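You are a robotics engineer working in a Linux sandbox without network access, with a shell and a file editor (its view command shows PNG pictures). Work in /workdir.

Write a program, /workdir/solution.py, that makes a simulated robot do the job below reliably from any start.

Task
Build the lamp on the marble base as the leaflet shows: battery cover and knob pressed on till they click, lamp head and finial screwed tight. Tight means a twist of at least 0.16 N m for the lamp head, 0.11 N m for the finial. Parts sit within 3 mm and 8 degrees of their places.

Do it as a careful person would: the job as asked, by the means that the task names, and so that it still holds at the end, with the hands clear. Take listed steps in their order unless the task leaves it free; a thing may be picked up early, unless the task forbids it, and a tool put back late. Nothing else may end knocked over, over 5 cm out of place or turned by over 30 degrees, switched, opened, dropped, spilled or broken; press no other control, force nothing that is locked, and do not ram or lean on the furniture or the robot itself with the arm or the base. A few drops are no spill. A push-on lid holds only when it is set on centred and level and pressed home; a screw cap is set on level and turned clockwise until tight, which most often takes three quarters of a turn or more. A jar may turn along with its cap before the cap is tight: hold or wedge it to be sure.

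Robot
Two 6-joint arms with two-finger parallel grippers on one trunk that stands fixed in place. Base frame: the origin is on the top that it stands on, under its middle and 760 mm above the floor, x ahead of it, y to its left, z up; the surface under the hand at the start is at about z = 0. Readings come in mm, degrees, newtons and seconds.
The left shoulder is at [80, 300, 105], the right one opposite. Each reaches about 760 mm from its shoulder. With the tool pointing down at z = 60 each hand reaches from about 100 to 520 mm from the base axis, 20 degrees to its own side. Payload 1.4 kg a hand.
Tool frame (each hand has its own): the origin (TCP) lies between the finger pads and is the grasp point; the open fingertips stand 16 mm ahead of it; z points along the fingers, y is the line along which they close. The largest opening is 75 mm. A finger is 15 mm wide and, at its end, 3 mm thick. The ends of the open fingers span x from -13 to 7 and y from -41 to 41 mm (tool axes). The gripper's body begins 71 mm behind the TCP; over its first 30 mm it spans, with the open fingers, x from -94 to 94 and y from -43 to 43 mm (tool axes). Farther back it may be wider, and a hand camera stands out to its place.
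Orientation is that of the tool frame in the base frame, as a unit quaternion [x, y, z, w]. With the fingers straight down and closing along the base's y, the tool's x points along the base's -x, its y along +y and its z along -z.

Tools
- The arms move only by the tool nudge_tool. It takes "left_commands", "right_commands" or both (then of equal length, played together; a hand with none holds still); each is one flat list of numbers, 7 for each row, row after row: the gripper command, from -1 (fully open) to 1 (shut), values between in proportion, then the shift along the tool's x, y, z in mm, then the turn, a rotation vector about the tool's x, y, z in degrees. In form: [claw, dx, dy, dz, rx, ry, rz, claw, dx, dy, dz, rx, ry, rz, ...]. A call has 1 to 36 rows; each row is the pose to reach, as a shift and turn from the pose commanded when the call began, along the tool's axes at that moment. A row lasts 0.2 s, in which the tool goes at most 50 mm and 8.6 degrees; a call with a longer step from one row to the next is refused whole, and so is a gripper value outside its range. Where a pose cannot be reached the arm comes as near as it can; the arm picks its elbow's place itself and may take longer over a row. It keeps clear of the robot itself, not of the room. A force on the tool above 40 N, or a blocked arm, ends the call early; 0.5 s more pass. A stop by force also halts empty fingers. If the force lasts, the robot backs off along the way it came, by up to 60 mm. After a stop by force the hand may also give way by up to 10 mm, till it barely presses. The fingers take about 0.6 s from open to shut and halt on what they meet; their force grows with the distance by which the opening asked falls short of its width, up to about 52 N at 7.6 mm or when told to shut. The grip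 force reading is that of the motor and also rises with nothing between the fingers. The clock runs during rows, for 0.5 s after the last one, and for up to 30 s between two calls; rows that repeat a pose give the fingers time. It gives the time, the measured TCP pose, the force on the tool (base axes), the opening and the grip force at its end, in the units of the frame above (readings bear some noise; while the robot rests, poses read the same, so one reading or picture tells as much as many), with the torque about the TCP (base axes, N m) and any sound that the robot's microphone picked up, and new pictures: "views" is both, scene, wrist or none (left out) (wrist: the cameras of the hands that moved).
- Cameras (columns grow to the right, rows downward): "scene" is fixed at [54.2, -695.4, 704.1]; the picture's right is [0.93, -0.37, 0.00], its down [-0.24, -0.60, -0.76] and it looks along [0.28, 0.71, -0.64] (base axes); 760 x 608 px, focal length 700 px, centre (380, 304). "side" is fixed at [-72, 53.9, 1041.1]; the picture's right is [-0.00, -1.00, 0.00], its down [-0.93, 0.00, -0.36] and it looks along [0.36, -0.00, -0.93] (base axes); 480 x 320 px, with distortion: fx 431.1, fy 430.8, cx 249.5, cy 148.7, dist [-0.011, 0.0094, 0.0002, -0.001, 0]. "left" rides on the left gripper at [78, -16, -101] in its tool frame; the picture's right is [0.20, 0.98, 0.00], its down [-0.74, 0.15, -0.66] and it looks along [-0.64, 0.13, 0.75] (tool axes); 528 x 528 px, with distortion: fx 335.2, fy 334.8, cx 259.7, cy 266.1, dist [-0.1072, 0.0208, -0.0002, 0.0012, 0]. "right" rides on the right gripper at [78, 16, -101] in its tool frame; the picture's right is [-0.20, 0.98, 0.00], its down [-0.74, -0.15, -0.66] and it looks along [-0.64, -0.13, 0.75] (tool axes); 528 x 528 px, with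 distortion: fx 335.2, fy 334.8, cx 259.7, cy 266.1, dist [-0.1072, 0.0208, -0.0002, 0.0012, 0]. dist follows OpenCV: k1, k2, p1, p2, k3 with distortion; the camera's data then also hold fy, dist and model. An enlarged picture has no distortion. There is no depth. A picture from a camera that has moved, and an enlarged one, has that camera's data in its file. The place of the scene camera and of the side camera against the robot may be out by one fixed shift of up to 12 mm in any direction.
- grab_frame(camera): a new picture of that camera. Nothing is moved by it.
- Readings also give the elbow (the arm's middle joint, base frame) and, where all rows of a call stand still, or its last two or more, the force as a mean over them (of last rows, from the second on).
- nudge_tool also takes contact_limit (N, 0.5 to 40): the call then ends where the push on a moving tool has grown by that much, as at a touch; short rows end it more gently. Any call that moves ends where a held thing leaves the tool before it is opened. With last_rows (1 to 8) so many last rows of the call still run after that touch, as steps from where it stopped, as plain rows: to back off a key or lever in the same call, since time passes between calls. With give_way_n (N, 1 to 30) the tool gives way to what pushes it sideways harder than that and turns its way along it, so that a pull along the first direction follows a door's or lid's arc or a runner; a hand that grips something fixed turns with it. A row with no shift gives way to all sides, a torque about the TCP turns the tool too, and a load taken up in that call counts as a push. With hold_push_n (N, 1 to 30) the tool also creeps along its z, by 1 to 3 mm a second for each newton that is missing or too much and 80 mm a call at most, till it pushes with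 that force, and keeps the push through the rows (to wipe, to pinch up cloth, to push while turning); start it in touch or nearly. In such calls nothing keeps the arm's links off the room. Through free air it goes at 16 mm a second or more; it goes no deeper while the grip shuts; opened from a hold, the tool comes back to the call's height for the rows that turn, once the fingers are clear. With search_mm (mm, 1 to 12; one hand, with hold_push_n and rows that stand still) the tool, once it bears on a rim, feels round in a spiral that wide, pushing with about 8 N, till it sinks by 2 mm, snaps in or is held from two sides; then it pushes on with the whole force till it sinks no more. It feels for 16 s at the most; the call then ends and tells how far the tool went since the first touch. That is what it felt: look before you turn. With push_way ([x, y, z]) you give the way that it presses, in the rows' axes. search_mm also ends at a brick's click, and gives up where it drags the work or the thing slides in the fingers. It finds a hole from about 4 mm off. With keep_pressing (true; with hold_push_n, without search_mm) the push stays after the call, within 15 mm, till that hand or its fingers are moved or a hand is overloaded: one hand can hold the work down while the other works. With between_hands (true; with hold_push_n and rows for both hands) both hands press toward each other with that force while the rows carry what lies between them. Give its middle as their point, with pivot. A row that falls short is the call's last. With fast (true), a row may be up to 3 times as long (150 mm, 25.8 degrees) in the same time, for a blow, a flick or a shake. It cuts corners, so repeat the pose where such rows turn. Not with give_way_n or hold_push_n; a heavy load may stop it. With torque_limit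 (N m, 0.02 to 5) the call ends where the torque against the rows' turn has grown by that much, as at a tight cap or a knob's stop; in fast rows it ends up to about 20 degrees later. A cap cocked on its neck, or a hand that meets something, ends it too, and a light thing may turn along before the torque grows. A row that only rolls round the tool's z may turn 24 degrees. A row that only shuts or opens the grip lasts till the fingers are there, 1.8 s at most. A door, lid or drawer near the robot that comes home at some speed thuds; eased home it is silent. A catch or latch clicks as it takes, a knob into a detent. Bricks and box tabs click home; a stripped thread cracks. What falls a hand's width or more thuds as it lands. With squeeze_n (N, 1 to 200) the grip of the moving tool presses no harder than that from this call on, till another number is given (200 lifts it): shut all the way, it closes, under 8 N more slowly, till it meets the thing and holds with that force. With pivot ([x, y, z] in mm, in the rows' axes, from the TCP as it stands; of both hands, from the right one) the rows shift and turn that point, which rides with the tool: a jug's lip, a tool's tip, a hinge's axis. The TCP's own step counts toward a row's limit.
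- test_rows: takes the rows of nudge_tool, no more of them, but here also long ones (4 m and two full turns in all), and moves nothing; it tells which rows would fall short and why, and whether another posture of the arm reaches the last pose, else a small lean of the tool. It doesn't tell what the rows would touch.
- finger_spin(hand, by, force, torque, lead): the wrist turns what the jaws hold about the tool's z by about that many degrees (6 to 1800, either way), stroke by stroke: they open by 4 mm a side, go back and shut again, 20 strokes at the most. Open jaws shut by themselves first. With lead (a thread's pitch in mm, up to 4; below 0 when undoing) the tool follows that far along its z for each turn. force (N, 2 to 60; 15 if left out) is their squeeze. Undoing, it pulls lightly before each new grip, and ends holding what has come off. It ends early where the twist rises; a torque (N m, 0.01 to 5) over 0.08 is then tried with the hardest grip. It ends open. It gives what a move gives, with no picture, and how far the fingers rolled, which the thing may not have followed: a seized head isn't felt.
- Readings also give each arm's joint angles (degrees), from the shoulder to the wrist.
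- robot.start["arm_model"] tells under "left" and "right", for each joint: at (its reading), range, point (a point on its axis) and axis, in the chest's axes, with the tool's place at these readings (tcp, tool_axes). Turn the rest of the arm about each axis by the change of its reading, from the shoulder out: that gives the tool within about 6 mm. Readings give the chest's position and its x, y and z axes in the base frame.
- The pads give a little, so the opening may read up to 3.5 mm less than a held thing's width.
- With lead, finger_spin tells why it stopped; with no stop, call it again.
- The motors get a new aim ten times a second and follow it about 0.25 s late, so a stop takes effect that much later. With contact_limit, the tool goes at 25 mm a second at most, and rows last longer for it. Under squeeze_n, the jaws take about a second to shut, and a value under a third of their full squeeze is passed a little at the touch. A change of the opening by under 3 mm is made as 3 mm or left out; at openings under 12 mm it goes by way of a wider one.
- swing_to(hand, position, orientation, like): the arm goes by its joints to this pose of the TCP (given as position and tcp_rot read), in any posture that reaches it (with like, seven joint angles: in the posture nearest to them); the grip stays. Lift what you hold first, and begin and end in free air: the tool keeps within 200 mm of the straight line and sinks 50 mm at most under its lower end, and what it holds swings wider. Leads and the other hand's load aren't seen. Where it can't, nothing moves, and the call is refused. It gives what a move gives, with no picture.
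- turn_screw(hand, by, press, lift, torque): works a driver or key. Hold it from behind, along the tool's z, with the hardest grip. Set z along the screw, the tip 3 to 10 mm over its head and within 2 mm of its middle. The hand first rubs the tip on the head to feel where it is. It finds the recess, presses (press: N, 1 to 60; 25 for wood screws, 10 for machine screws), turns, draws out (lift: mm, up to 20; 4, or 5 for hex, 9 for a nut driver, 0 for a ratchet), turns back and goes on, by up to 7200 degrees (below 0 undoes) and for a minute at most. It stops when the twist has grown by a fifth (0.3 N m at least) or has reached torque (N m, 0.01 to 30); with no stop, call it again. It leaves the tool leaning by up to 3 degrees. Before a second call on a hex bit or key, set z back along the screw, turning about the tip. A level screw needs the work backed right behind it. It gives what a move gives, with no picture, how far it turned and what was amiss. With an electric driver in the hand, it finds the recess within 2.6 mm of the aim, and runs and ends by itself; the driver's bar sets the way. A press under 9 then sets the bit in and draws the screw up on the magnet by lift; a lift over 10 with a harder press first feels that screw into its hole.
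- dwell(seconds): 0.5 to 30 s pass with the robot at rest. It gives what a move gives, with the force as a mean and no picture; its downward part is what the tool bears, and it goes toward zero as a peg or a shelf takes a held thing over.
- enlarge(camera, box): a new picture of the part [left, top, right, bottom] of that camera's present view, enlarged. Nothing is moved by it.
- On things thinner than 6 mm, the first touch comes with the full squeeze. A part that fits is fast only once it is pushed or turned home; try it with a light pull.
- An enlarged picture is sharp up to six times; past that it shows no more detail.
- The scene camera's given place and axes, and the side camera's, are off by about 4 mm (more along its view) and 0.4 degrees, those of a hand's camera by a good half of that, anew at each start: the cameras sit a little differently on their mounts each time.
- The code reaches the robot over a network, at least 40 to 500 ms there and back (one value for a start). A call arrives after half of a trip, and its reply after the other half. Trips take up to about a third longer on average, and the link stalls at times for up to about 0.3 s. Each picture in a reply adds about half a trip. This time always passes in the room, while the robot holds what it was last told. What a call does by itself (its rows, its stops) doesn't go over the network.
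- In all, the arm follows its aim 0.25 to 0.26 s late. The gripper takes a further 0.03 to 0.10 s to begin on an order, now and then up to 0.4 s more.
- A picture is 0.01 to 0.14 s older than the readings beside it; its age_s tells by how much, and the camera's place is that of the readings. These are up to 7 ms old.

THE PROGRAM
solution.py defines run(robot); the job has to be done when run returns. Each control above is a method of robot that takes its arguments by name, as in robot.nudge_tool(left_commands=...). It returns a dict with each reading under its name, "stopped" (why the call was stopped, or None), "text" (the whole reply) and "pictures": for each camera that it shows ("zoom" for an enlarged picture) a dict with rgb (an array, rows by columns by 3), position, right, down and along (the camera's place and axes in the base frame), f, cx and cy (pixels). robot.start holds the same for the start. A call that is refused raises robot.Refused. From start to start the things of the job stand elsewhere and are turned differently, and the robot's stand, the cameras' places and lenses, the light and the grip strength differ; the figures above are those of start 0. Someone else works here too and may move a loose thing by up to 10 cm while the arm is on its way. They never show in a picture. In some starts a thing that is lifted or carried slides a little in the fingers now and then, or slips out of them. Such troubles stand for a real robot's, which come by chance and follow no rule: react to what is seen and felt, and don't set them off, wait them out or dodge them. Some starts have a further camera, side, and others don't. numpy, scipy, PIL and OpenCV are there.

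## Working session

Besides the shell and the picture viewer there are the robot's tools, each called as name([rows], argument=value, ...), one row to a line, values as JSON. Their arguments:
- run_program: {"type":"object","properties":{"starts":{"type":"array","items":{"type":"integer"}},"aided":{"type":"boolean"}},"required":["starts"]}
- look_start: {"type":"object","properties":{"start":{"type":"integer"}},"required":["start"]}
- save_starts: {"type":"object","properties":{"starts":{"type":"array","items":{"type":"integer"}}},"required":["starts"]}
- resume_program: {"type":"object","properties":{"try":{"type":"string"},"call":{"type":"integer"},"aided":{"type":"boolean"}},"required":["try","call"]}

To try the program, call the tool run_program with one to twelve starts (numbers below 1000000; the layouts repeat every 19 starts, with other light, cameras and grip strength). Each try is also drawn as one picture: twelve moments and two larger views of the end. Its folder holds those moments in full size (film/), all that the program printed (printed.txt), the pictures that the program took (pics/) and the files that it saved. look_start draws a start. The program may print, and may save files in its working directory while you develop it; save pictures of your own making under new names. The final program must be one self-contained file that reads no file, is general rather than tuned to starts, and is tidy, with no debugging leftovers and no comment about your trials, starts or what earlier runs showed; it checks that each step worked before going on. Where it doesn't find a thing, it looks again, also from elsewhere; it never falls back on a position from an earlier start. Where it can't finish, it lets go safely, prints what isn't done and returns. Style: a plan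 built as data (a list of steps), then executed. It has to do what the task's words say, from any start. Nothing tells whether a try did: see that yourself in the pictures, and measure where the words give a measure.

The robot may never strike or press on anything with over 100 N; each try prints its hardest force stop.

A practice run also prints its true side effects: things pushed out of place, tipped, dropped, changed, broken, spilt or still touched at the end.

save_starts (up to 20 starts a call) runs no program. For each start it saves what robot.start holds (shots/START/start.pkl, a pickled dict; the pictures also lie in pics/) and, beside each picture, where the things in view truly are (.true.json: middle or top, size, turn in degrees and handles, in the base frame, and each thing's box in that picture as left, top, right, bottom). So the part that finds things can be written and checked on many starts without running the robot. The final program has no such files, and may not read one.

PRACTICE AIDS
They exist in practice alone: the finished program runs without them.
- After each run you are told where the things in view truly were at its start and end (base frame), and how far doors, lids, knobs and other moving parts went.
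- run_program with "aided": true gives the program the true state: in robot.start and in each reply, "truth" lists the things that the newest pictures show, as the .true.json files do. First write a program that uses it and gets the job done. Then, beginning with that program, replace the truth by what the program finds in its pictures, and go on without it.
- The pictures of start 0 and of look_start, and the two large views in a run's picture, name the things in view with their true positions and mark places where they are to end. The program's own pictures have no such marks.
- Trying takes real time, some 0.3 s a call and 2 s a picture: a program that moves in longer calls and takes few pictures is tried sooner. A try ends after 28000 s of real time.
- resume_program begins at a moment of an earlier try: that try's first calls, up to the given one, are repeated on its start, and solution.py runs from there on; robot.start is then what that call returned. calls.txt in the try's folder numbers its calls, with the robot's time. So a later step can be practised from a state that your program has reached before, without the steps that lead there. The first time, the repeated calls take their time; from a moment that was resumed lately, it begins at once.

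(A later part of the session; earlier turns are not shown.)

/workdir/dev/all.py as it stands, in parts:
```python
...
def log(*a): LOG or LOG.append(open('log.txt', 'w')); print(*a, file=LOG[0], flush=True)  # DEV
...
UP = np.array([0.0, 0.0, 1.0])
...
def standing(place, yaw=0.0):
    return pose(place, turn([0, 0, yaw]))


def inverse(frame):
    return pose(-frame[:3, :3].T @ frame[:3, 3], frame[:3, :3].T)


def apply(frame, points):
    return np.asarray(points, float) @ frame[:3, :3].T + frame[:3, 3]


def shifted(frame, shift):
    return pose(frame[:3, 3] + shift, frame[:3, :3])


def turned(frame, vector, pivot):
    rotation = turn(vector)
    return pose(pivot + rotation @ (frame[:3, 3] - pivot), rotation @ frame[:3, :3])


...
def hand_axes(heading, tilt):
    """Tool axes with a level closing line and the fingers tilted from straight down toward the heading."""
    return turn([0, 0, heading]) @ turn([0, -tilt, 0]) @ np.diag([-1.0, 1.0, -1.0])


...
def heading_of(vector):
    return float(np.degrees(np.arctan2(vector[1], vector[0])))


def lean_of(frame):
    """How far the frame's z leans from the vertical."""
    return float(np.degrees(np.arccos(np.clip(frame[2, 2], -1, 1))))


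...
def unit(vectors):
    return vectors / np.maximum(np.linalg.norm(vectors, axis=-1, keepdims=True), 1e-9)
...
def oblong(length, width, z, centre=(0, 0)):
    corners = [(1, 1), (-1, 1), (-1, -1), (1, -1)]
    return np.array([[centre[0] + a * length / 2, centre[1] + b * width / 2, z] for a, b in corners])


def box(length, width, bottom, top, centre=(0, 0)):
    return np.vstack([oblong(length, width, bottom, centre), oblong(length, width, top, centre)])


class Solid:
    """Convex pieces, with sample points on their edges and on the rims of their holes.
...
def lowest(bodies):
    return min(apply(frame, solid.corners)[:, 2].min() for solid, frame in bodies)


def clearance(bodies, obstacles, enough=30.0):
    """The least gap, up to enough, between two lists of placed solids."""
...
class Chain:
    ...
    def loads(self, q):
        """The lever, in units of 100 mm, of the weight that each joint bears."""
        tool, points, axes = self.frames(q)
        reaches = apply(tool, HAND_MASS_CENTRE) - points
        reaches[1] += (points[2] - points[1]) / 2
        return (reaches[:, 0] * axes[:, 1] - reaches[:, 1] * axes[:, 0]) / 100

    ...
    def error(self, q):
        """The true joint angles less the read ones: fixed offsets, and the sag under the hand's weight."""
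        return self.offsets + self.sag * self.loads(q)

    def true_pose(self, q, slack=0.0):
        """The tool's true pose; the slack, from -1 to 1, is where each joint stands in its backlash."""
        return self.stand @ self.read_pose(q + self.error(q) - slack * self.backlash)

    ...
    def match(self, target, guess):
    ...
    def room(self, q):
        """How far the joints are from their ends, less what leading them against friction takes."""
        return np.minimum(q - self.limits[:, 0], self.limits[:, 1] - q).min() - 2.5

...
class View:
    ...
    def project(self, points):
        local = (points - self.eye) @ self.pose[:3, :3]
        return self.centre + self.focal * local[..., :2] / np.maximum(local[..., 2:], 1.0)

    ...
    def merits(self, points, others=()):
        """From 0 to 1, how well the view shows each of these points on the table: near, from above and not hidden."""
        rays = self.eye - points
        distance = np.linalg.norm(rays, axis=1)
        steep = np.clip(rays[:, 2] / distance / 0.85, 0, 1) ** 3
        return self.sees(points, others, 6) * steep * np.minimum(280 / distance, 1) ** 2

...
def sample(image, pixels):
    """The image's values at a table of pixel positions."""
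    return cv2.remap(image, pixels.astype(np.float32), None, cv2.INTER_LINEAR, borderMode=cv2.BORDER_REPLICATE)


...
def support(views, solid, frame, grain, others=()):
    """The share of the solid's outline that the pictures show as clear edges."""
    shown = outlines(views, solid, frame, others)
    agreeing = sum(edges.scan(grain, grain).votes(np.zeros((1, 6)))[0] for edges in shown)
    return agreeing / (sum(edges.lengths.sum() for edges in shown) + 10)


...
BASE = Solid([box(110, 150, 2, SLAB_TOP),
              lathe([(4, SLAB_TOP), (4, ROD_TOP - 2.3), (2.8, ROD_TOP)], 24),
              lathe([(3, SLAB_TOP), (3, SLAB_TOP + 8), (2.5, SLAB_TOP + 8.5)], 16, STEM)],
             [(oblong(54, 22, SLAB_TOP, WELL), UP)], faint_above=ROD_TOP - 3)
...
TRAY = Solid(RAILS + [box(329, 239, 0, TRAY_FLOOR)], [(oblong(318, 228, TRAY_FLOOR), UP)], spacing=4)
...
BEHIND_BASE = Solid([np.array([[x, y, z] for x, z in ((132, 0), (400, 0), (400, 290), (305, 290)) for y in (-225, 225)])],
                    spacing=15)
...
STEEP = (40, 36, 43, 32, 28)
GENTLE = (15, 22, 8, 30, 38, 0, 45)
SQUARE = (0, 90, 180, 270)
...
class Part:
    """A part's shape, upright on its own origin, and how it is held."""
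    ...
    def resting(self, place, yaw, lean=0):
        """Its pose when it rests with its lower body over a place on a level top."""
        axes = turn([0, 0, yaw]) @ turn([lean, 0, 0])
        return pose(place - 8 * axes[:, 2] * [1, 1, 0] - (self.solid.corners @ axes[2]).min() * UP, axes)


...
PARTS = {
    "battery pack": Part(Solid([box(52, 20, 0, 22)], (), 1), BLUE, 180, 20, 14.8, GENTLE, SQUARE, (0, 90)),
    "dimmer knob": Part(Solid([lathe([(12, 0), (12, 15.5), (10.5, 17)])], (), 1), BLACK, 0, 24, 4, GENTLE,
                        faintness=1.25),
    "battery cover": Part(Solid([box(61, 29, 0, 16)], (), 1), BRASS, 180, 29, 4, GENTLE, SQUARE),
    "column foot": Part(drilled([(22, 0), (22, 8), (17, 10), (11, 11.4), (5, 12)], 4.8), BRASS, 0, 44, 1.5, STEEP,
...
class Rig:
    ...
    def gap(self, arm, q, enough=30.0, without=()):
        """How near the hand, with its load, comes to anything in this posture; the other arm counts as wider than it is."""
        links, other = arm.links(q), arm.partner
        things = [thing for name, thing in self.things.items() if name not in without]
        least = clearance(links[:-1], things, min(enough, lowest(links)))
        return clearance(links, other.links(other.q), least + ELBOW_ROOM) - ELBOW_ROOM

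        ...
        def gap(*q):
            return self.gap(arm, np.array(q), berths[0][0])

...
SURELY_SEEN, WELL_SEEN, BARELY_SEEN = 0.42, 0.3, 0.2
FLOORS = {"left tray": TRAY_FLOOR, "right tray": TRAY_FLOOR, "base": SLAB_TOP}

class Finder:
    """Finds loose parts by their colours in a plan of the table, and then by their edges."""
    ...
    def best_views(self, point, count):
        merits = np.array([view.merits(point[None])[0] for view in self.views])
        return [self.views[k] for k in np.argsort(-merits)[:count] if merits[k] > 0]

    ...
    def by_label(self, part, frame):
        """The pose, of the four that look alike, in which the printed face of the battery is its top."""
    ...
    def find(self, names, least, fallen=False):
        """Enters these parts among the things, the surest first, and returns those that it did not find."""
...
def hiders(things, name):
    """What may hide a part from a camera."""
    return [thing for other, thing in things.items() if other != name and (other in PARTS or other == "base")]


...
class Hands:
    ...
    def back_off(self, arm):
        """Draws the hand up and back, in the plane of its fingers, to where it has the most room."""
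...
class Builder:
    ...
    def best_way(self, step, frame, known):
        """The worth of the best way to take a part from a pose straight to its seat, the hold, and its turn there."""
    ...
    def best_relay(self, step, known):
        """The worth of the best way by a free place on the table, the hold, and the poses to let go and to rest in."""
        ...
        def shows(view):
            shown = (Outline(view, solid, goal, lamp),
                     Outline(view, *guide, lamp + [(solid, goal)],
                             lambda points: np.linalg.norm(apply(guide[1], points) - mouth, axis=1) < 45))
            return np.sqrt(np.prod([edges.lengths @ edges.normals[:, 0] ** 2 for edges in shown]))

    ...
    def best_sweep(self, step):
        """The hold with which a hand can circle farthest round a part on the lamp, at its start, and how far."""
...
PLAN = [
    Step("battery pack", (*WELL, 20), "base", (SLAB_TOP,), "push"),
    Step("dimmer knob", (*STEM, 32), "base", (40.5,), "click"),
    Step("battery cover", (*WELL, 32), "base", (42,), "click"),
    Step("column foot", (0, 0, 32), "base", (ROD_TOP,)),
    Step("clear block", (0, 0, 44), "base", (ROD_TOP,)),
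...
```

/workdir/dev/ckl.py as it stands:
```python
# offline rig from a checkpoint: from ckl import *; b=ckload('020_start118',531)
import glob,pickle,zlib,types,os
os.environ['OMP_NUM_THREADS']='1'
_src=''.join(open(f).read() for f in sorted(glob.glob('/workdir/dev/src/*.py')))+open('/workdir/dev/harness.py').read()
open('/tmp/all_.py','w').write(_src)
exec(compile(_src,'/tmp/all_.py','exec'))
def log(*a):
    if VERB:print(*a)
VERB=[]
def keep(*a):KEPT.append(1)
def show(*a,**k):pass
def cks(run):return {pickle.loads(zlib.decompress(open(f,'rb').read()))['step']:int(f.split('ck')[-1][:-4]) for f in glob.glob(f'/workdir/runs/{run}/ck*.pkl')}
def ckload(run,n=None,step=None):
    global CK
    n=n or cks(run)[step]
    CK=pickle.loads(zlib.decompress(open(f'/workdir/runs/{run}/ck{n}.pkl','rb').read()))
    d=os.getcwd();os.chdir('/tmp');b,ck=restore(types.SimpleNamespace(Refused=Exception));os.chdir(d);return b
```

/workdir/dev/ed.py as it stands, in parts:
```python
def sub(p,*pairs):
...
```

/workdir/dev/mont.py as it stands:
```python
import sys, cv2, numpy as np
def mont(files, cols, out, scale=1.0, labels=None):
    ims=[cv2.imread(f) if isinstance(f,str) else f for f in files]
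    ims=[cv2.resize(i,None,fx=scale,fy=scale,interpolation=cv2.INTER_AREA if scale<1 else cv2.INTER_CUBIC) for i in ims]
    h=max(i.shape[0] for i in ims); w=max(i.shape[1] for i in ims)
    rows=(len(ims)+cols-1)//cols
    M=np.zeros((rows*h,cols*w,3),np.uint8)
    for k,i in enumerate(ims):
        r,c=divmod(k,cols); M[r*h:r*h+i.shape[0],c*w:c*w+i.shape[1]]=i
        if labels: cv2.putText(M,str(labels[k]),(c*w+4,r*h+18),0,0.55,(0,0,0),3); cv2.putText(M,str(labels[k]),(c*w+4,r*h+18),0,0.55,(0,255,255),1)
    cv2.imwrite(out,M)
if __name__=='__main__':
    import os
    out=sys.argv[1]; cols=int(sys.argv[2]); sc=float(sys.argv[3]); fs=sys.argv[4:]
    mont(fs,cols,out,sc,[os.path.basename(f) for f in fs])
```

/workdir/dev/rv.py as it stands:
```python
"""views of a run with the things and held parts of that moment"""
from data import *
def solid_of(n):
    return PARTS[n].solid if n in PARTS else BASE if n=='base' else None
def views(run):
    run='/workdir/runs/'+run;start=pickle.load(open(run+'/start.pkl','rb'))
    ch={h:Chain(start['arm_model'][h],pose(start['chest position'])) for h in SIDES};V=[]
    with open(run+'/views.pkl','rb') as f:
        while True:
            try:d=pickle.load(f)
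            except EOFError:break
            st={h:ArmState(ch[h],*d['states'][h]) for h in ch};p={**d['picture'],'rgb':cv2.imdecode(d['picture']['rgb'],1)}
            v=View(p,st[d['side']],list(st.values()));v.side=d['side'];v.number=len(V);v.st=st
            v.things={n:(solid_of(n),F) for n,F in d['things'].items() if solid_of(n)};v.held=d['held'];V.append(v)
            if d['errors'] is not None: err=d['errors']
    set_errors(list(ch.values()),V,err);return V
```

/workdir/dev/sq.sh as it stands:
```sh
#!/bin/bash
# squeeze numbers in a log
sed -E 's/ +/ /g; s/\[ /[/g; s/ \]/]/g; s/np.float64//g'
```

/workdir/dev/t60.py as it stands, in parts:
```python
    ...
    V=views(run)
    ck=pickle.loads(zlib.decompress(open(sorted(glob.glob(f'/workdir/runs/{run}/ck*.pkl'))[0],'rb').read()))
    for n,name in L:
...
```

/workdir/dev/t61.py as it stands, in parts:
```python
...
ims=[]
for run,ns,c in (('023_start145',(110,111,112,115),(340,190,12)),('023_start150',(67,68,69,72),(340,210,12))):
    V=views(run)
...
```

View /tmp/m.png

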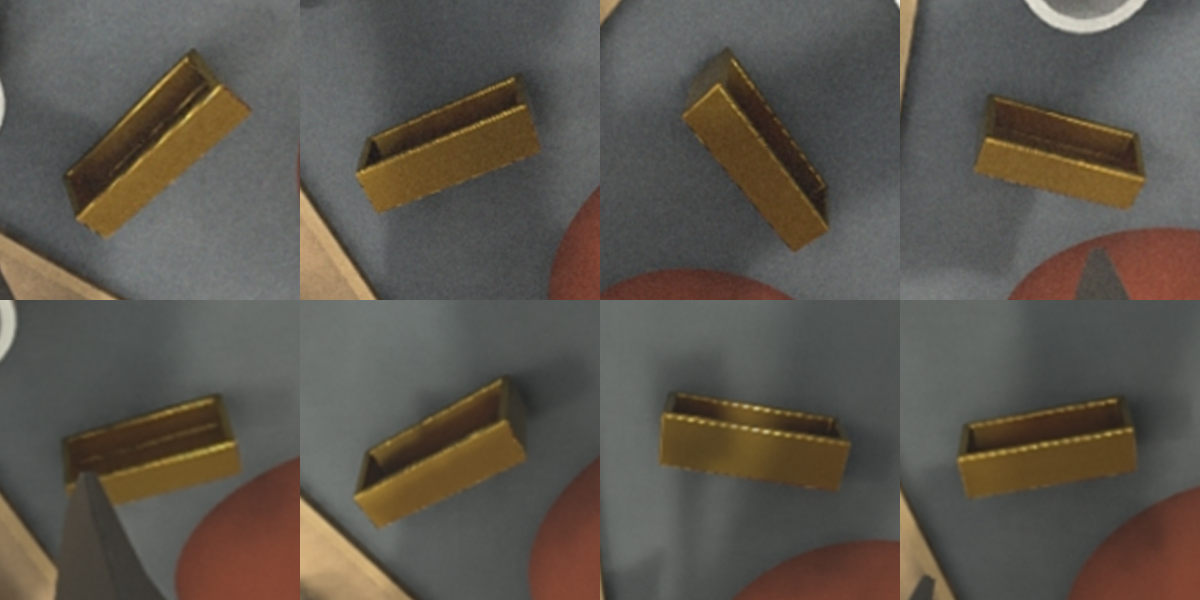

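```bash
cd /workdir/dev && cat load.py ed.py; cat > t62.py <<'E'
from rv import *
import zlib,glob
P=PARTS['battery cover'];P.falls=(90,-90)
plain=P.solid
walls=Solid([box(61,2,0,16,(0,s*13.5)) for s in(1,-1)]+[box(2,29,0,16,(s*29.5,0)) for s in(1,-1)]+[box(61,29,14.5,16)])
inner=Solid([box(56,24,13.9,14)],(),1)
for run,ns in (('023_start145',(110,115,120,125)),('023_start150',(67,72,77))):
    V=views(run)
    ck=pickle.loads(zlib.decompress(open(sorted(glob.glob(f'/workdir/runs/{run}/ck*.pkl'))[0],'rb').read()))
    for n in ns:
        vs=V[n:n+3];things=dict(vs[0].things);things.update({k:(TRAY,ck['things'][k]) for k in ('left tray','right tray')})
        f=Finder(things,vs);m=f.find(['battery cover'],SURELY_SEEN,True)
        s,p,F=max(f.seen,key=lambda e:e[0]);print(run,n,round(s,2),F[:3,3].round(1),round(lean_of(F)))
        for roll in (0,180):
            G=turned(F,roll*F[:3,0],apply(F,plain.middle))
            r=[round(support(vs,Solid([box(61,29,0,16)],[(oblong(61-2*w,29-2*w,0),-UP)],1),G,1.0),2) for w in(1.5,2.5,3.5)]
            strip=np.array([[x,y,0] for x in range(-26,27) for y in range(-11,12)]);pts=apply(G,strip);o=[]
            for v in vs:
                c=unit(v.eye-G[:3,3])@-G[:3,2]
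                if c>.1:
                    reds=sample(v.rgb,v.project(pts)[None])[0,:,0];o.append((round(c,2),*np.percentile(reds,[10,25,50,75,90]).round()))
            print('   z',G[:3,2].round(1),r,'inner',round(support(vs,inner,G,1.0,[(walls,G)]),2),np.array(o).tolist())
E
python3 t62.py
```

```text
import glob,pickle,sys,time
src=''.join(open(f).read() for f in sorted(glob.glob('/workdir/dev/src/*.py')))
if open('/workdir/dev/all.py').read()!=src:open('/workdir/dev/all.py','w').write(src)
sys.path.insert(0,'/workdir/dev')
from all import *
from mont import mont
np.set_printoptions(precision=2,suppress=True,linewidth=200)
def draw(view,items,scale=1,others=(),img=None):
    im=cv2.resize(view.rgb[...,::-1],None,fx=scale,fy=scale,interpolation=cv2.INTER_CUBIC) if img is None else img
    for solid,frame,col in items:
        P=apply(frame,solid.outline(apply(inverse(frame),view.eye))[0])
        ok=((P-view.eye)@view.pose[:3,2]>15) if others is None else view.sees(P,others,own=solid)
        for u in view.project(P[ok]):
            if np.abs(u).max()<3000: cv2.circle(im,tuple(((u+.5)*scale*16-8).astype(int)),8,col,-1,cv2.LINE_AA,4)
    return im
def sub(p,*pairs):
    import glob
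    p=glob.glob('/workdir/dev/src/'+p+'*')[0] if p[0].isdigit() else p
    s=open(p).read()
    for a,b in zip(pairs[::2],pairs[1::2]):
        if isinstance(a,tuple):
            i=s.index(a[0]);j=s.index(a[1],i) if a[1] else len(s);s=s[:i]+b+s[j:]
        else:
            assert s.count(a)==1,(p,a,s.count(a));s=s.replace(a,b)
    open(p,'w').write(s)
023_start145 110 0.57 [343.4 191.1  19.2] 92
   z [-1.   0.1 -0. ] [np.float64(0.67), np.float64(0.67), np.float64(0.67)] inner 0.0 []
   z [ 1.  -0.1  0. ] [np.float64(0.68), np.float64(0.68), np.float64(0.67)] inner 0.0 [[0.5, 54.0, 58.0, 65.0, 81.0, 89.0], [0.29, 48.0, 54.0, 66.0, 76.0, 99.0], [0.26, 43.0, 46.0, 52.0, 62.0, 78.0]]
023_start145 115 0.74 [342.9 190.8  19.1] 91
   z [-1.   0.2 -0. ] [np.float64(0.76), np.float64(0.76), np.float64(0.76)] inner 0.0 []
   z [ 1.  -0.2  0. ] [np.float64(0.77), np.float64(0.75), np.float64(0.7)] inner 0.0 [[0.51, 61.0, 65.0, 71.0, 81.0, 98.0], [0.18, 57.0, 92.0, 129.0, 137.0, 154.0], [0.33, 70.0, 84.0, 104.0, 118.0, 154.0]]
023_start145 120 0.56 [342.4 191.4  19.1] 91
   z [-1.   0.1 -0. ] [np.float64(0.68), np.float64(0.68), np.float64(0.68)] inner 0.0 []
   z [ 1.  -0.1  0. ] [np.float64(0.69), np.float64(0.68), np.float64(0.64)] inner 0.0 [[0.39, 48.0, 54.0, 64.0, 85.0, 107.0], [0.36, 51.0, 57.0, 64.0, 74.0, 93.0]]
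023_start145 125 0.69 [342.7 191.7  19. ] 91
   z [-1.   0.1 -0. ] [np.float64(0.77), np.float64(0.77), np.float64(0.77)] inner 0.0 []
   z [ 1.  -0.1  0. ] [np.float64(0.78), np.float64(0.76), np.float64(0.73)] inner 0.0 [[0.37, 48.0, 54.0, 61.0, 69.0, 92.0], [0.25, 54.0, 72.0, 101.0, 123.0, 134.0], [0.31, 50.0, 55.0, 62.0, 72.0, 94.0]]
023_start150 67 0.65 [342.6 209.2  19.8] 91
   z [-1.  0. -0.] [np.float64(0.74), np.float64(0.74), np.float64(0.74)] inner 0.0 []
   z [ 1. -0.  0.] [np.float64(0.75), np.float64(0.72), np.float64(0.68)] inner 0.0 [[0.64, 57.0, 60.0, 64.0, 71.0, 82.0], [0.4, 50.0, 59.0, 72.0, 95.0, 111.0], [0.23, 46.0, 52.0, 71.0, 95.0, 111.0]]
023_start150 72 0.64 [326.8 209.6  19.5] 89
   z [ 1. -0.  0.] [np.float64(0.76), np.float64(0.74), np.float64(0.71)] inner 0.0 [[0.38, 51.0, 55.0, 63.0, 76.0, 97.0], [0.23, 45.0, 61.0, 81.0, 95.0, 102.0], [0.34, 43.0, 46.0, 50.0, 57.0, 71.0]]
   z [-1.  0. -0.] [np.float64(0.74), np.float64(0.74), np.float64(0.74)] inner 0.0 []
023_start150 77 0.68 [342.9 209.2  19.6] 91
   z [-1.  0. -0.] [np.float64(0.74), np.float64(0.74), np.float64(0.74)] inner 0.0 []
   z [ 1. -0.  0.] [np.float64(0.75), np.float64(0.75), np.float64(0.72)] inner 0.0 [[0.26, 49.0, 60.0, 91.0, 109.0, 129.0], [0.34, 43.0, 48.0, 51.0, 55.0, 65.0], [0.23, 48.0, 59.0, 72.0, 87.0, 101.0]]
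```

```bash
cd /workdir/dev && cat > p_.py <<'E'
from ed import sub
sub('52','''    marks: Solid = None         # what tells how it is turned, where its outline does not
''','''    marks: Solid = None         # what tells how it is turned, where its outline does not
    face: np.ndarray = None     # points on the one side of a box that is not plain
''',
"axes = hand_axes(heading_of(frame[:3, 2]) + flip, tilt)","axes = hand_axes(heading_of(frame[:3, 0]) + 90 + flip, tilt)",
"GENTLE, SQUARE, (0, 90)),","GENTLE, SQUARE, (0, 90),\n                         face=patch(15, 4, 22)),",
"GENTLE,\n                        faintness=1.25),","GENTLE,\n                        falls=(90,), faintness=1.25),",
"BRASS, 180, 29, 4, GENTLE, SQUARE),","BRASS, 180, 29, 4, GENTLE, SQUARE, falls=(90,),\n                          face=patch(26, 11, 0)),",
"RED, 0, 32, 2.5, STEEP),","RED, 0, 32, 2.5, STEEP, falls=(90,)),",
"RING = Part(",'''def patch(length, width, z):
    return np.array([[x, y, z] for x in range(-length, length + 1) for y in range(-width, width + 1)])


RING = Part(''')
sub('58',("    def by_label","    def find("),'''    def by_face(self, part, frame):
        """The pose of a box, of those with the same outline, in which its printed or hollow side is where it shows."""
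        def pattern(frame):
            points, facing = apply(frame, part.face), frame[:3, 2] * np.sign(part.face[0, 2] - part.solid.middle[2])
            light, seen = 0.15 + 0.03 * frame[2, 2], 1.0
            for view in self.views:
                weights = view.merits(points) * (unit(view.eye - points) @ facing > 0.3) * 28 / len(points)
                reds = sample(view.rgb, view.project(points)[None])[0, :, 0]
                light += weights @ (reds > 1.3 * np.percentile(reds, 15) + 8)
                seen += weights.sum()
            log('    face', frame[:3, 2], round(light / seen, 2), round(seen, 1))  # DEV
            return light / seen

        rolled = [turned(frame, roll * frame[:3, 0], apply(frame, part.solid.middle)) for roll in SQUARE]
        return max((each for each in rolled if abs(lowest([(part.solid, each)]) - lowest([(part.solid, frame)])) < 3), key=pattern)

''',
"""            if name and sure > least and clearance([(part.solid, frame)], hiders(self.things, name)) > -2.5:
""","""            taken = hiders(self.things, name) + [self.things["behind base"]]
            if name and sure > least and clearance([(part.solid, frame)], taken) > -2.5:
""",
'''                elif name == "battery pack":
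                    frame = self.by_label(part, frame)''','''                elif part.face is not None and len(part.leans + part.falls * fallen) > 1:
                    frame = self.by_face(part, frame)''')
sub('80','''        manners = [(0, np.copysign(rest, lean)) for rest in (12, 24, 33)] + [(lean, lean)] if lying else [(0, 0)]
''','''        rests = (90, -90) if abs(lean) > 135 else (0,)
        manners = [(rest, rest + np.copysign(short, rest or lean)) for rest in rests for short in (12, 24, 33)] + [(lean, lean)]
''','itertools.product(manners, range','itertools.product(manners if lying else [(0, 0)], range')
E
python3 p_.py; cat > t63.py <<'E'
from rv import *
import zlib,glob,all as A
out=[]
A.log=lambda *a: out.append(a) if a[0]=='    face' else None
for run in sorted(glob.glob('/workdir/runs/02[03]_*')):
    V=views(run.split('/')[-1])
    cks=sorted(glob.glob(run+'/ck*.pkl'),key=lambda f:int(f.split('ck')[-1][:-4]))
    ck=pickle.loads(zlib.decompress(open(cks[0],'rb').read()))
    things={k:(TRAY,ck['things'][k]) for k in ('left tray','right tray')};things['base']=BASE,ck['things']['base']
    s=run[-3:]
    for name in ('battery pack','battery cover'):
        F=ck['things'][name];f=Finder(things,V[2:36])
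        for vs in (f.views,f.best_views(F[:3,3],3)):
            f.views=vs;out.clear();G=f.by_face(PARTS[name],F);s+=' | '+('ok ' if np.allclose(G,F,atol=1e-3) else 'BAD ')+' '.join(f'{o[2]:.2f}' for o in out)
    print(s)
E
python3 t63.py
```

```text
114 | ok 0.40 0.15 0.12 0.00 | ok 0.41 0.15 0.12 0.00 | ok 0.18 0.00 | ok 0.18 0.00
115 | ok 0.47 0.15 0.12 0.01 | ok 0.47 0.15 0.12 0.01 | ok 0.18 0.04 | ok 0.18 0.07
116 | ok 0.15 0.00 0.00 0.12 | ok 0.15 0.00 0.00 0.12 | ok 0.18 0.00 | ok 0.18 0.00
117 | ok 0.43 0.15 0.12 0.00 | ok 0.44 0.15 0.12 0.00 | ok 0.18 0.00 | ok 0.18 0.00
118 | ok 0.51 0.15 0.12 0.01 | ok 0.51 0.15 0.12 0.15 | ok 0.18 0.01 | ok 0.18 0.01
122 | ok 0.54 0.07 0.12 0.01 | ok 0.55 0.15 0.12 0.01 | ok 0.18 0.05 | ok 0.18 0.11
130 | ok 0.45 0.15 0.12 0.00 | ok 0.44 0.15 0.12 0.00 | ok 0.18 0.10 | ok 0.18 0.17
138 | ok 0.51 0.15 0.12 0.00 | ok 0.49 0.15 0.12 0.15 | ok 0.18 0.09 | ok 0.18 0.00
139 | ok 0.45 0.15 0.12 0.00 | ok 0.42 0.15 0.12 0.01 | ok 0.18 0.01 | ok 0.18 0.02
140 | ok 0.43 0.15 0.12 0.00 | ok 0.42 0.15 0.12 0.00 | ok 0.18 0.17 | ok 0.18 0.15
142 | ok 0.48 0.02 0.12 0.15 | ok 0.48 0.02 0.12 0.15 | ok 0.18 0.01 | ok 0.18 0.01
143 | ok 0.47 0.15 0.12 0.00 | ok 0.48 0.15 0.12 0.01 | ok 0.18 0.09 | ok 0.18 0.01
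144 | ok 0.47 0.15 0.12 0.00 | ok 0.46 0.15 0.12 0.00 | ok 0.18 0.00 | ok 0.18 0.00
145 | ok 0.50 0.15 0.12 0.00 | ok 0.51 0.15 0.12 0.01 | ok 0.18 0.00 | ok 0.18 0.01
146 | ok 0.54 0.15 0.12 0.00 | ok 0.52 0.15 0.12 0.00 | ok 0.18 0.10 | BAD 0.18 0.18
147 | ok 0.50 0.06 0.12 0.01 | ok 0.47 0.15 0.12 0.01 | ok 0.18 0.00 | ok 0.18 0.00
148 | ok 0.42 0.15 0.12 0.00 | ok 0.41 0.15 0.12 0.00 | ok 0.18 0.01 | ok 0.18 0.00
150 | ok 0.50 0.15 0.12 0.01 | ok 0.49 0.15 0.12 0.01 | ok 0.18 0.00 | ok 0.18 0.00
151 | ok 0.49 0.04 0.12 0.00 | ok 0.50 0.15 0.12 0.00 | ok 0.18 0.10 | ok 0.18 0.00
```

```bash
cd /workdir/dev && cat > p_.py <<'E'
from ed import sub
sub('58',"light, seen = 0.15 + 0.03 * frame[2, 2], 1.0","light, seen = np.interp(frame[2, 2], [-1, 0, 1], [0.12, 0.15, 0.3]), 1.0")
E
python3 p_.py; cat > t64.py <<'E'
from rv import *
import zlib,glob,all as A,ckl
out=[]
A.log=lambda *a: out.append(a) if a[0]=='    face' else None
for run,ns in (('023_start145',(110,115,120,125)),('023_start150',(67,72,77))):
    V=views(run);b=ckl.ckload(run,step=2)
    for n in ns:
        vs=V[n:n+3];things=dict(vs[0].things);things.update({k:(A.TRAY if 'tray' in k else BEHIND_BASE,b.things[k][1]) for k in ('left tray','right tray','behind base')})
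        out.clear();f=Finder(things,vs);m=f.find(['battery cover'],SURELY_SEEN,True);F=things['battery cover'][1]
        print(run,n,m,F[:3,3],F[:3,2],[o[2:] for o in out])
    b.things['battery cover']=ckl.PARTS['battery cover'].solid,F
    for G in (F,ckl.PARTS['battery cover'].resting(np.array([340,190,5.]),80,180)):
        b.things['battery cover']=ckl.PARTS['battery cover'].solid,G
        for k in range(3):
            t=time.time();kn={};w,h,y=b.best_way(ckl.PLAN[2],b.things['battery cover'][1],kn);r=b.best_relay(ckl.PLAN[2],kn)
            print('  way',w,'relay',r[0],r[1] and (r[1].arm.side,r[1].width,round(lean_of(r[2])),round(lean_of(r[3]))),round(time.time()-t))
            if w>-np.inf or r[0]==-np.inf:break
            b.things['battery cover']=ckl.PARTS['battery cover'].solid,r[3]
E
python3 t64.py
```

```text
Still running in the background as job /tmp/bash_jobs.1000/eccb5e8c8821 (pid 14869).
```

```bash
cat /tmp/bash_jobs.1000/eccb5e8c8821/stdout /tmp/bash_jobs.1000/eccb5e8c8821/stderr; top -bn1 | head -12
```

```text
top - 06:19:03 up  9:34,  0 users,  load average: 1.00, 1.04, 0.91
Tasks: 83 total, 2 running, 81 sleep, 0 d-sleep, 0 stopped, 0 zombie
%Cpu(s): 48.8 us,  2.4 sy,  0.0 ni, 48.8 id,  0.0 wa,  0.0 hi,  0.0 si,  0.0 st 
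MiB Mem :   3984.7 total,   3257.0 free,    658.9 used,    311.8 buff/cache     
MiB Swap:      0.0 total,      0.0 free,      0.0 used.   3325.8 avail Mem 

  PID USER      PR  NI    VIRT    RES    SHR S  %CPU  %MEM     TIME+ COMMAND
14874 agent     20   0  796460 348332  50816 R  99.1   8.5  10:13.73 python3.13
    1 root      10 -10   66828  14732  10196 S   0.0   0.4   2:40.36 process_a+
    2 root      20   0       0      0      0 S   0.0   0.0   0:00.01 kthreadd
    3 root      20   0       0      0      0 S   0.0   0.0   0:00.00 pool_work+
    4 root       0 -20       0      0      0 I   0.0   0.0   0:00.00 kworker/R+
```

```bash
cat /tmp/bash_jobs.1000/eccb5e8c8821/stdout /tmp/bash_jobs.1000/eccb5e8c8821/stderr | sed 's/np.float64//g'
```

```text
023_start145 110 [] [327.49 193.56  19.02] [ 0.99 -0.15  0.02] [((0.22), (33.7)), ((0.15), (1.0))]
023_start145 115 [] [326.98 193.25  18.93] [ 0.99 -0.15  0.02] [((0.34), (53.8)), ((0.15), (1.0))]
023_start145 120 [] [326.54 193.97  19.  ] [ 0.99 -0.15  0.02] [((0.27), (54.8)), ((0.15), (1.0))]
023_start145 125 [] [326.67 193.94  19.03] [ 0.99 -0.14  0.02] [((0.16), (51.7)), ((0.15), (1.0))]
  way -inf relay -86.09519070801456 ('left', (16.671601425670588), 89, 89) 54
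  way -inf relay -28.439296978827088 ('left', (61.0), 33, 0) 11
  way -17.46088423661749 relay -23.549534852655604 ('right', (29.0), 0, 0) 3
  way -inf relay -86.09241713432613 ('left', (28.999999999999943), 180, 180) 72
  way -inf relay -87.2101983918005 ('right', (60.99999999999997), 180, 180) 76
  way -inf relay -87.2101983918005 ('right', (60.99999999999997), 180, 180) 76
023_start150 67 [] [326.58 209.94  19.71] [ 1.   -0.04  0.02] [((0.34), (38.0)), ((0.15), (1.0))]
023_start150 72 [] [326.84 209.61  19.49] [ 1.   -0.04  0.02] [((0.2), (56.0)), ((0.15), (1.0))]
023_start150 77 [] [342.83 209.14  19.77] [-1.    0.04 -0.02] [((0.09), (28.4)), ((0.15), (1.0))]
  way -inf relay -25.040744933528735 ('left', (61.10003735744155), 24, 0) 12
  way -17.578333250859007 relay -23.121802319953197 ('left', (29.0), 0, 0) 4
  way -inf relay -84.10017783314045 ('left', (28.999999999999943), 180, 180) 69
  way -inf relay -85.22991064311118 ('left', (29.000000000000014), 180, 180) 96
  way -inf relay -85.22991064311118 ('left', (29.000000000000014), 180, 180) 99
```

```bash
cd /workdir/dev && cat > p_.py <<'E'
from ed import sub
sub('80',"there)) - 120 if lean","there)) - 90 - abs(lean) / 3 if lean")
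E
python3 p_.py; cat > t65.py <<'E'
from ckl import *
import re
b=ckload('023_start140',step=14)
f=open('/workdir/runs/023_start140/views.pkl','rb');D=[]
while True:
    try:D.append(pickle.load(f))
    except EOFError:break
d=D[-1]
for s,a in b.rig.arms.items():a.q,a.slack,a.opening=d['states'][s]
print({s:a.q for s,a in b.rig.arms.items()})
E
python3 t65.py; sed -n '2050,2170p' ../runs/023_start140/log.txt | grep -v "tap\|settle\|follow\|picture\|cameras" | cut -c1-200 | ./sq.sh | tail -32
```

```text
{'left': array([37.95, -3.96, 87.59, 40.77, 87.52, -1.01]), 'right': array([ 10.27, -35.32, 100.37,  65.09,  90.22,   0.09])}
 send left 11 2518.1 [386.44 61.56 258.47] lag [-0.68 1.01 -0.87 1.46 -0.44 -1.34] F [-2.2, -2.1, 0.3] 21.7 
 STROKE 4 30.0 29 felt 0.08 turned [-0.37 0.34 -29.78] drift [-0.18 -1.99 0.67] F [-2.2, -2.1, 0.3] 25.1 21.7 
 fingers left 2519.6 36.9 0.0 [386.16 63.58 257.56] 
 send left 11 2522.7 [383.25 64.57 255.77] lag [0.57 -1.15 0.79 -0.88 0.76 0.82] F [2.5, 0.0, 2.7] 36.9 
 fingers left 2525.4 21.7 34.2 [383.31 64.65 255.68] 
 send left 11 2529.2 [386.38 64.41 255.41] lag [-0.62 1.42 -1.49 1.7 -0.87 -1.9] F [-4.6, -0.2, -0.5] 21.7 
 STROKE 5 30.0 33 felt 0.12 turned [-0.1 0.67 -29.19] drift [-0.89 -0.2 -0.26] F [-4.6, -0.2, -0.5] 34.0 21.7 
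 fingers left 2530.7 36.9 0.0 [386.2 66.22 254.21] 
 send left 11 2533.8 [383.17 63.76 255.15] lag [0.44 -1.54 1.29 -1.32 0.58 0.61] F [2.1, 0.1, 2.3] 36.9 
 fingers left 2536.5 21.7 34.1 [383.05 64.61 253.96] 
 send left 11 2540.4 [386.6 64.4 253.88] lag [-0.66 1.01 -0.79 1.21 -1.02 -1.99] F [-3.0, -1.4, -0.2] 22.0 
 STROKE 6 30.0 37 felt 0.16 turned [0.05 0.91 -29.1] drift [-0.45 -0.23 -0.09] F [-3.0, -1.4, -0.2] 34.3 22.0 
 fingers left 2541.9 36.9 0.1 [386.48 64.77 253.25] 
 send left 11 2544.9 [382. 65.15 254.45] lag [0.5 -1.11 0.6 -1.08 0.63 0.91] F [3.4, -1.0, 2.1] 36.9 
 send left 4 2546.6 [382.66 62.67 255.94] lag [0.15 0.04 -0.17 0.53 -0.82 -0.01] F [1.5, -0.7, 1.2] 36.9 
 fingers left 2549.3 21.7 32.8 [383.03 62.46 256.23] 
 send left 11 2552.4 [386.06 60.35 256.75] lag [-0.73 1.27 -1.36 2.16 -0.38 -1.91] F [-2.7, -2.2, -0.3] 21.7 
 STROKE 7 30.0 37 felt 0.15 turned [-0.5 0.3 -29.48] drift [0.16 -2.65 0.56] F [-2.7, -2.2, -0.3] 32.5 21.7 
 fingers left 2553.8 36.9 0.1 [383.88 63.67 256.5] 
TROUBLE the left hand cannot back off [' self.hands.back_off(arm)', ' File "solution.py", line 1679, in back_off']
 fingers left 2555.1 36.9 0.0 [383.88 63.67 256.5] 
TROUBLE the left hand cannot back off [' self.hands.back_off(arm)', ' File "solution.py", line 1679, in back_off']
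 fingers left 2556.4 36.9 0.0 [383.88 63.67 256.5] 
TROUBLE the left hand cannot back off [' self.hands.back_off(arm)', ' File "solution.py", line 1679, in back_off']
 fingers left 2557.7 36.9 0.1 [383.88 63.67 256.5] 
TROUBLE the left hand cannot back off [' self.hands.back_off(arm)', ' File "solution.py", line 1679, in back_off']
 fingers left 2559.0 36.9 0.2 [383.88 63.67 256.5] 
TROUBLE the left hand cannot back off [' self.hands.back_off(arm)', ' File "solution.py", line 1679, in back_off']
 fingers left 2560.3 36.9 0.0 [383.88 63.67 256.5] 
Traceback (most recent call last):
 File "solution.py", line 2112, in run
 builder.do(step)
```

```bash
cd /workdir/dev && cat >> t65.py <<'E'
st=PLAN[14];b.things['finial']=PARTS['finial'].solid,d['things']['finial']
hold,sweep=b.best_sweep(st);F=b.things['finial'][1]
tool=F@standing((0,0,0),-sweep)@hold.grip;a=hold.arm
for dx in (0,2,4):
  T=shifted(tool,[383.88+dx,63.67,256.5]-tool[:3,3]);q=a.chain.match(inverse(a.chain.stand)@T,a.q+a.chain.offsets);a.q=q-a.chain.error(q-a.chain.offsets);a.opening=37
  print(a.side,sweep,a.q,a.chain.room(a.q))
  a.follow=lambda P,*k:print([((a.chain.true_pose(q)-a.tool())[:3,3].round(),round(b.rig.gap(a,q),1)) for q in P])
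  b.hands.back_off(a)
E
python3 t65.py | sed 's/np.float64//g;s/array//g'; python3 build.py full
```

```text
{'left': ([37.95, -3.96, 87.59, 40.77, 87.52, -1.01]), 'right': ([ 10.27, -35.32, 100.37,  65.09,  90.22,   0.09])}
left 110 [ 25.39  16.04  60.72  73.68  44.37 -57.51] 11.819203930685134
[(([-11.,   3.,  23.]), (5.4)), (([-23.,   8.,  45.]), (22.9)), (([-37.,  13.,  66.]), 30.0), (([-51.,  19.,  87.]), 30.0), (([-67.,  25., 106.]), 30.0)]
left 110 [ 25.26  16.56  60.02  73.98  44.32 -57.68] 11.515571370538225
[(([-12.,   3.,  23.]), (6.2)), (([-23.,   8.,  45.]), (22.9)), (([-37.,  13.,  67.]), 30.0), (([-51.,  19.,  87.]), 30.0), (([-67.,  25., 106.]), 30.0)]
left 110 [ 25.14  17.09  59.3   74.29  44.27 -57.84] 11.205871899695182
[(([-12.,   3.,  23.]), (6.3)), (([-23.,   8.,  45.]), 30.0), (([-37.,  13.,  67.]), 30.0), (([-51.,  19.,  87.]), 30.0), (([-67.,  25., 106.]), 30.0)]
2230 lines
```

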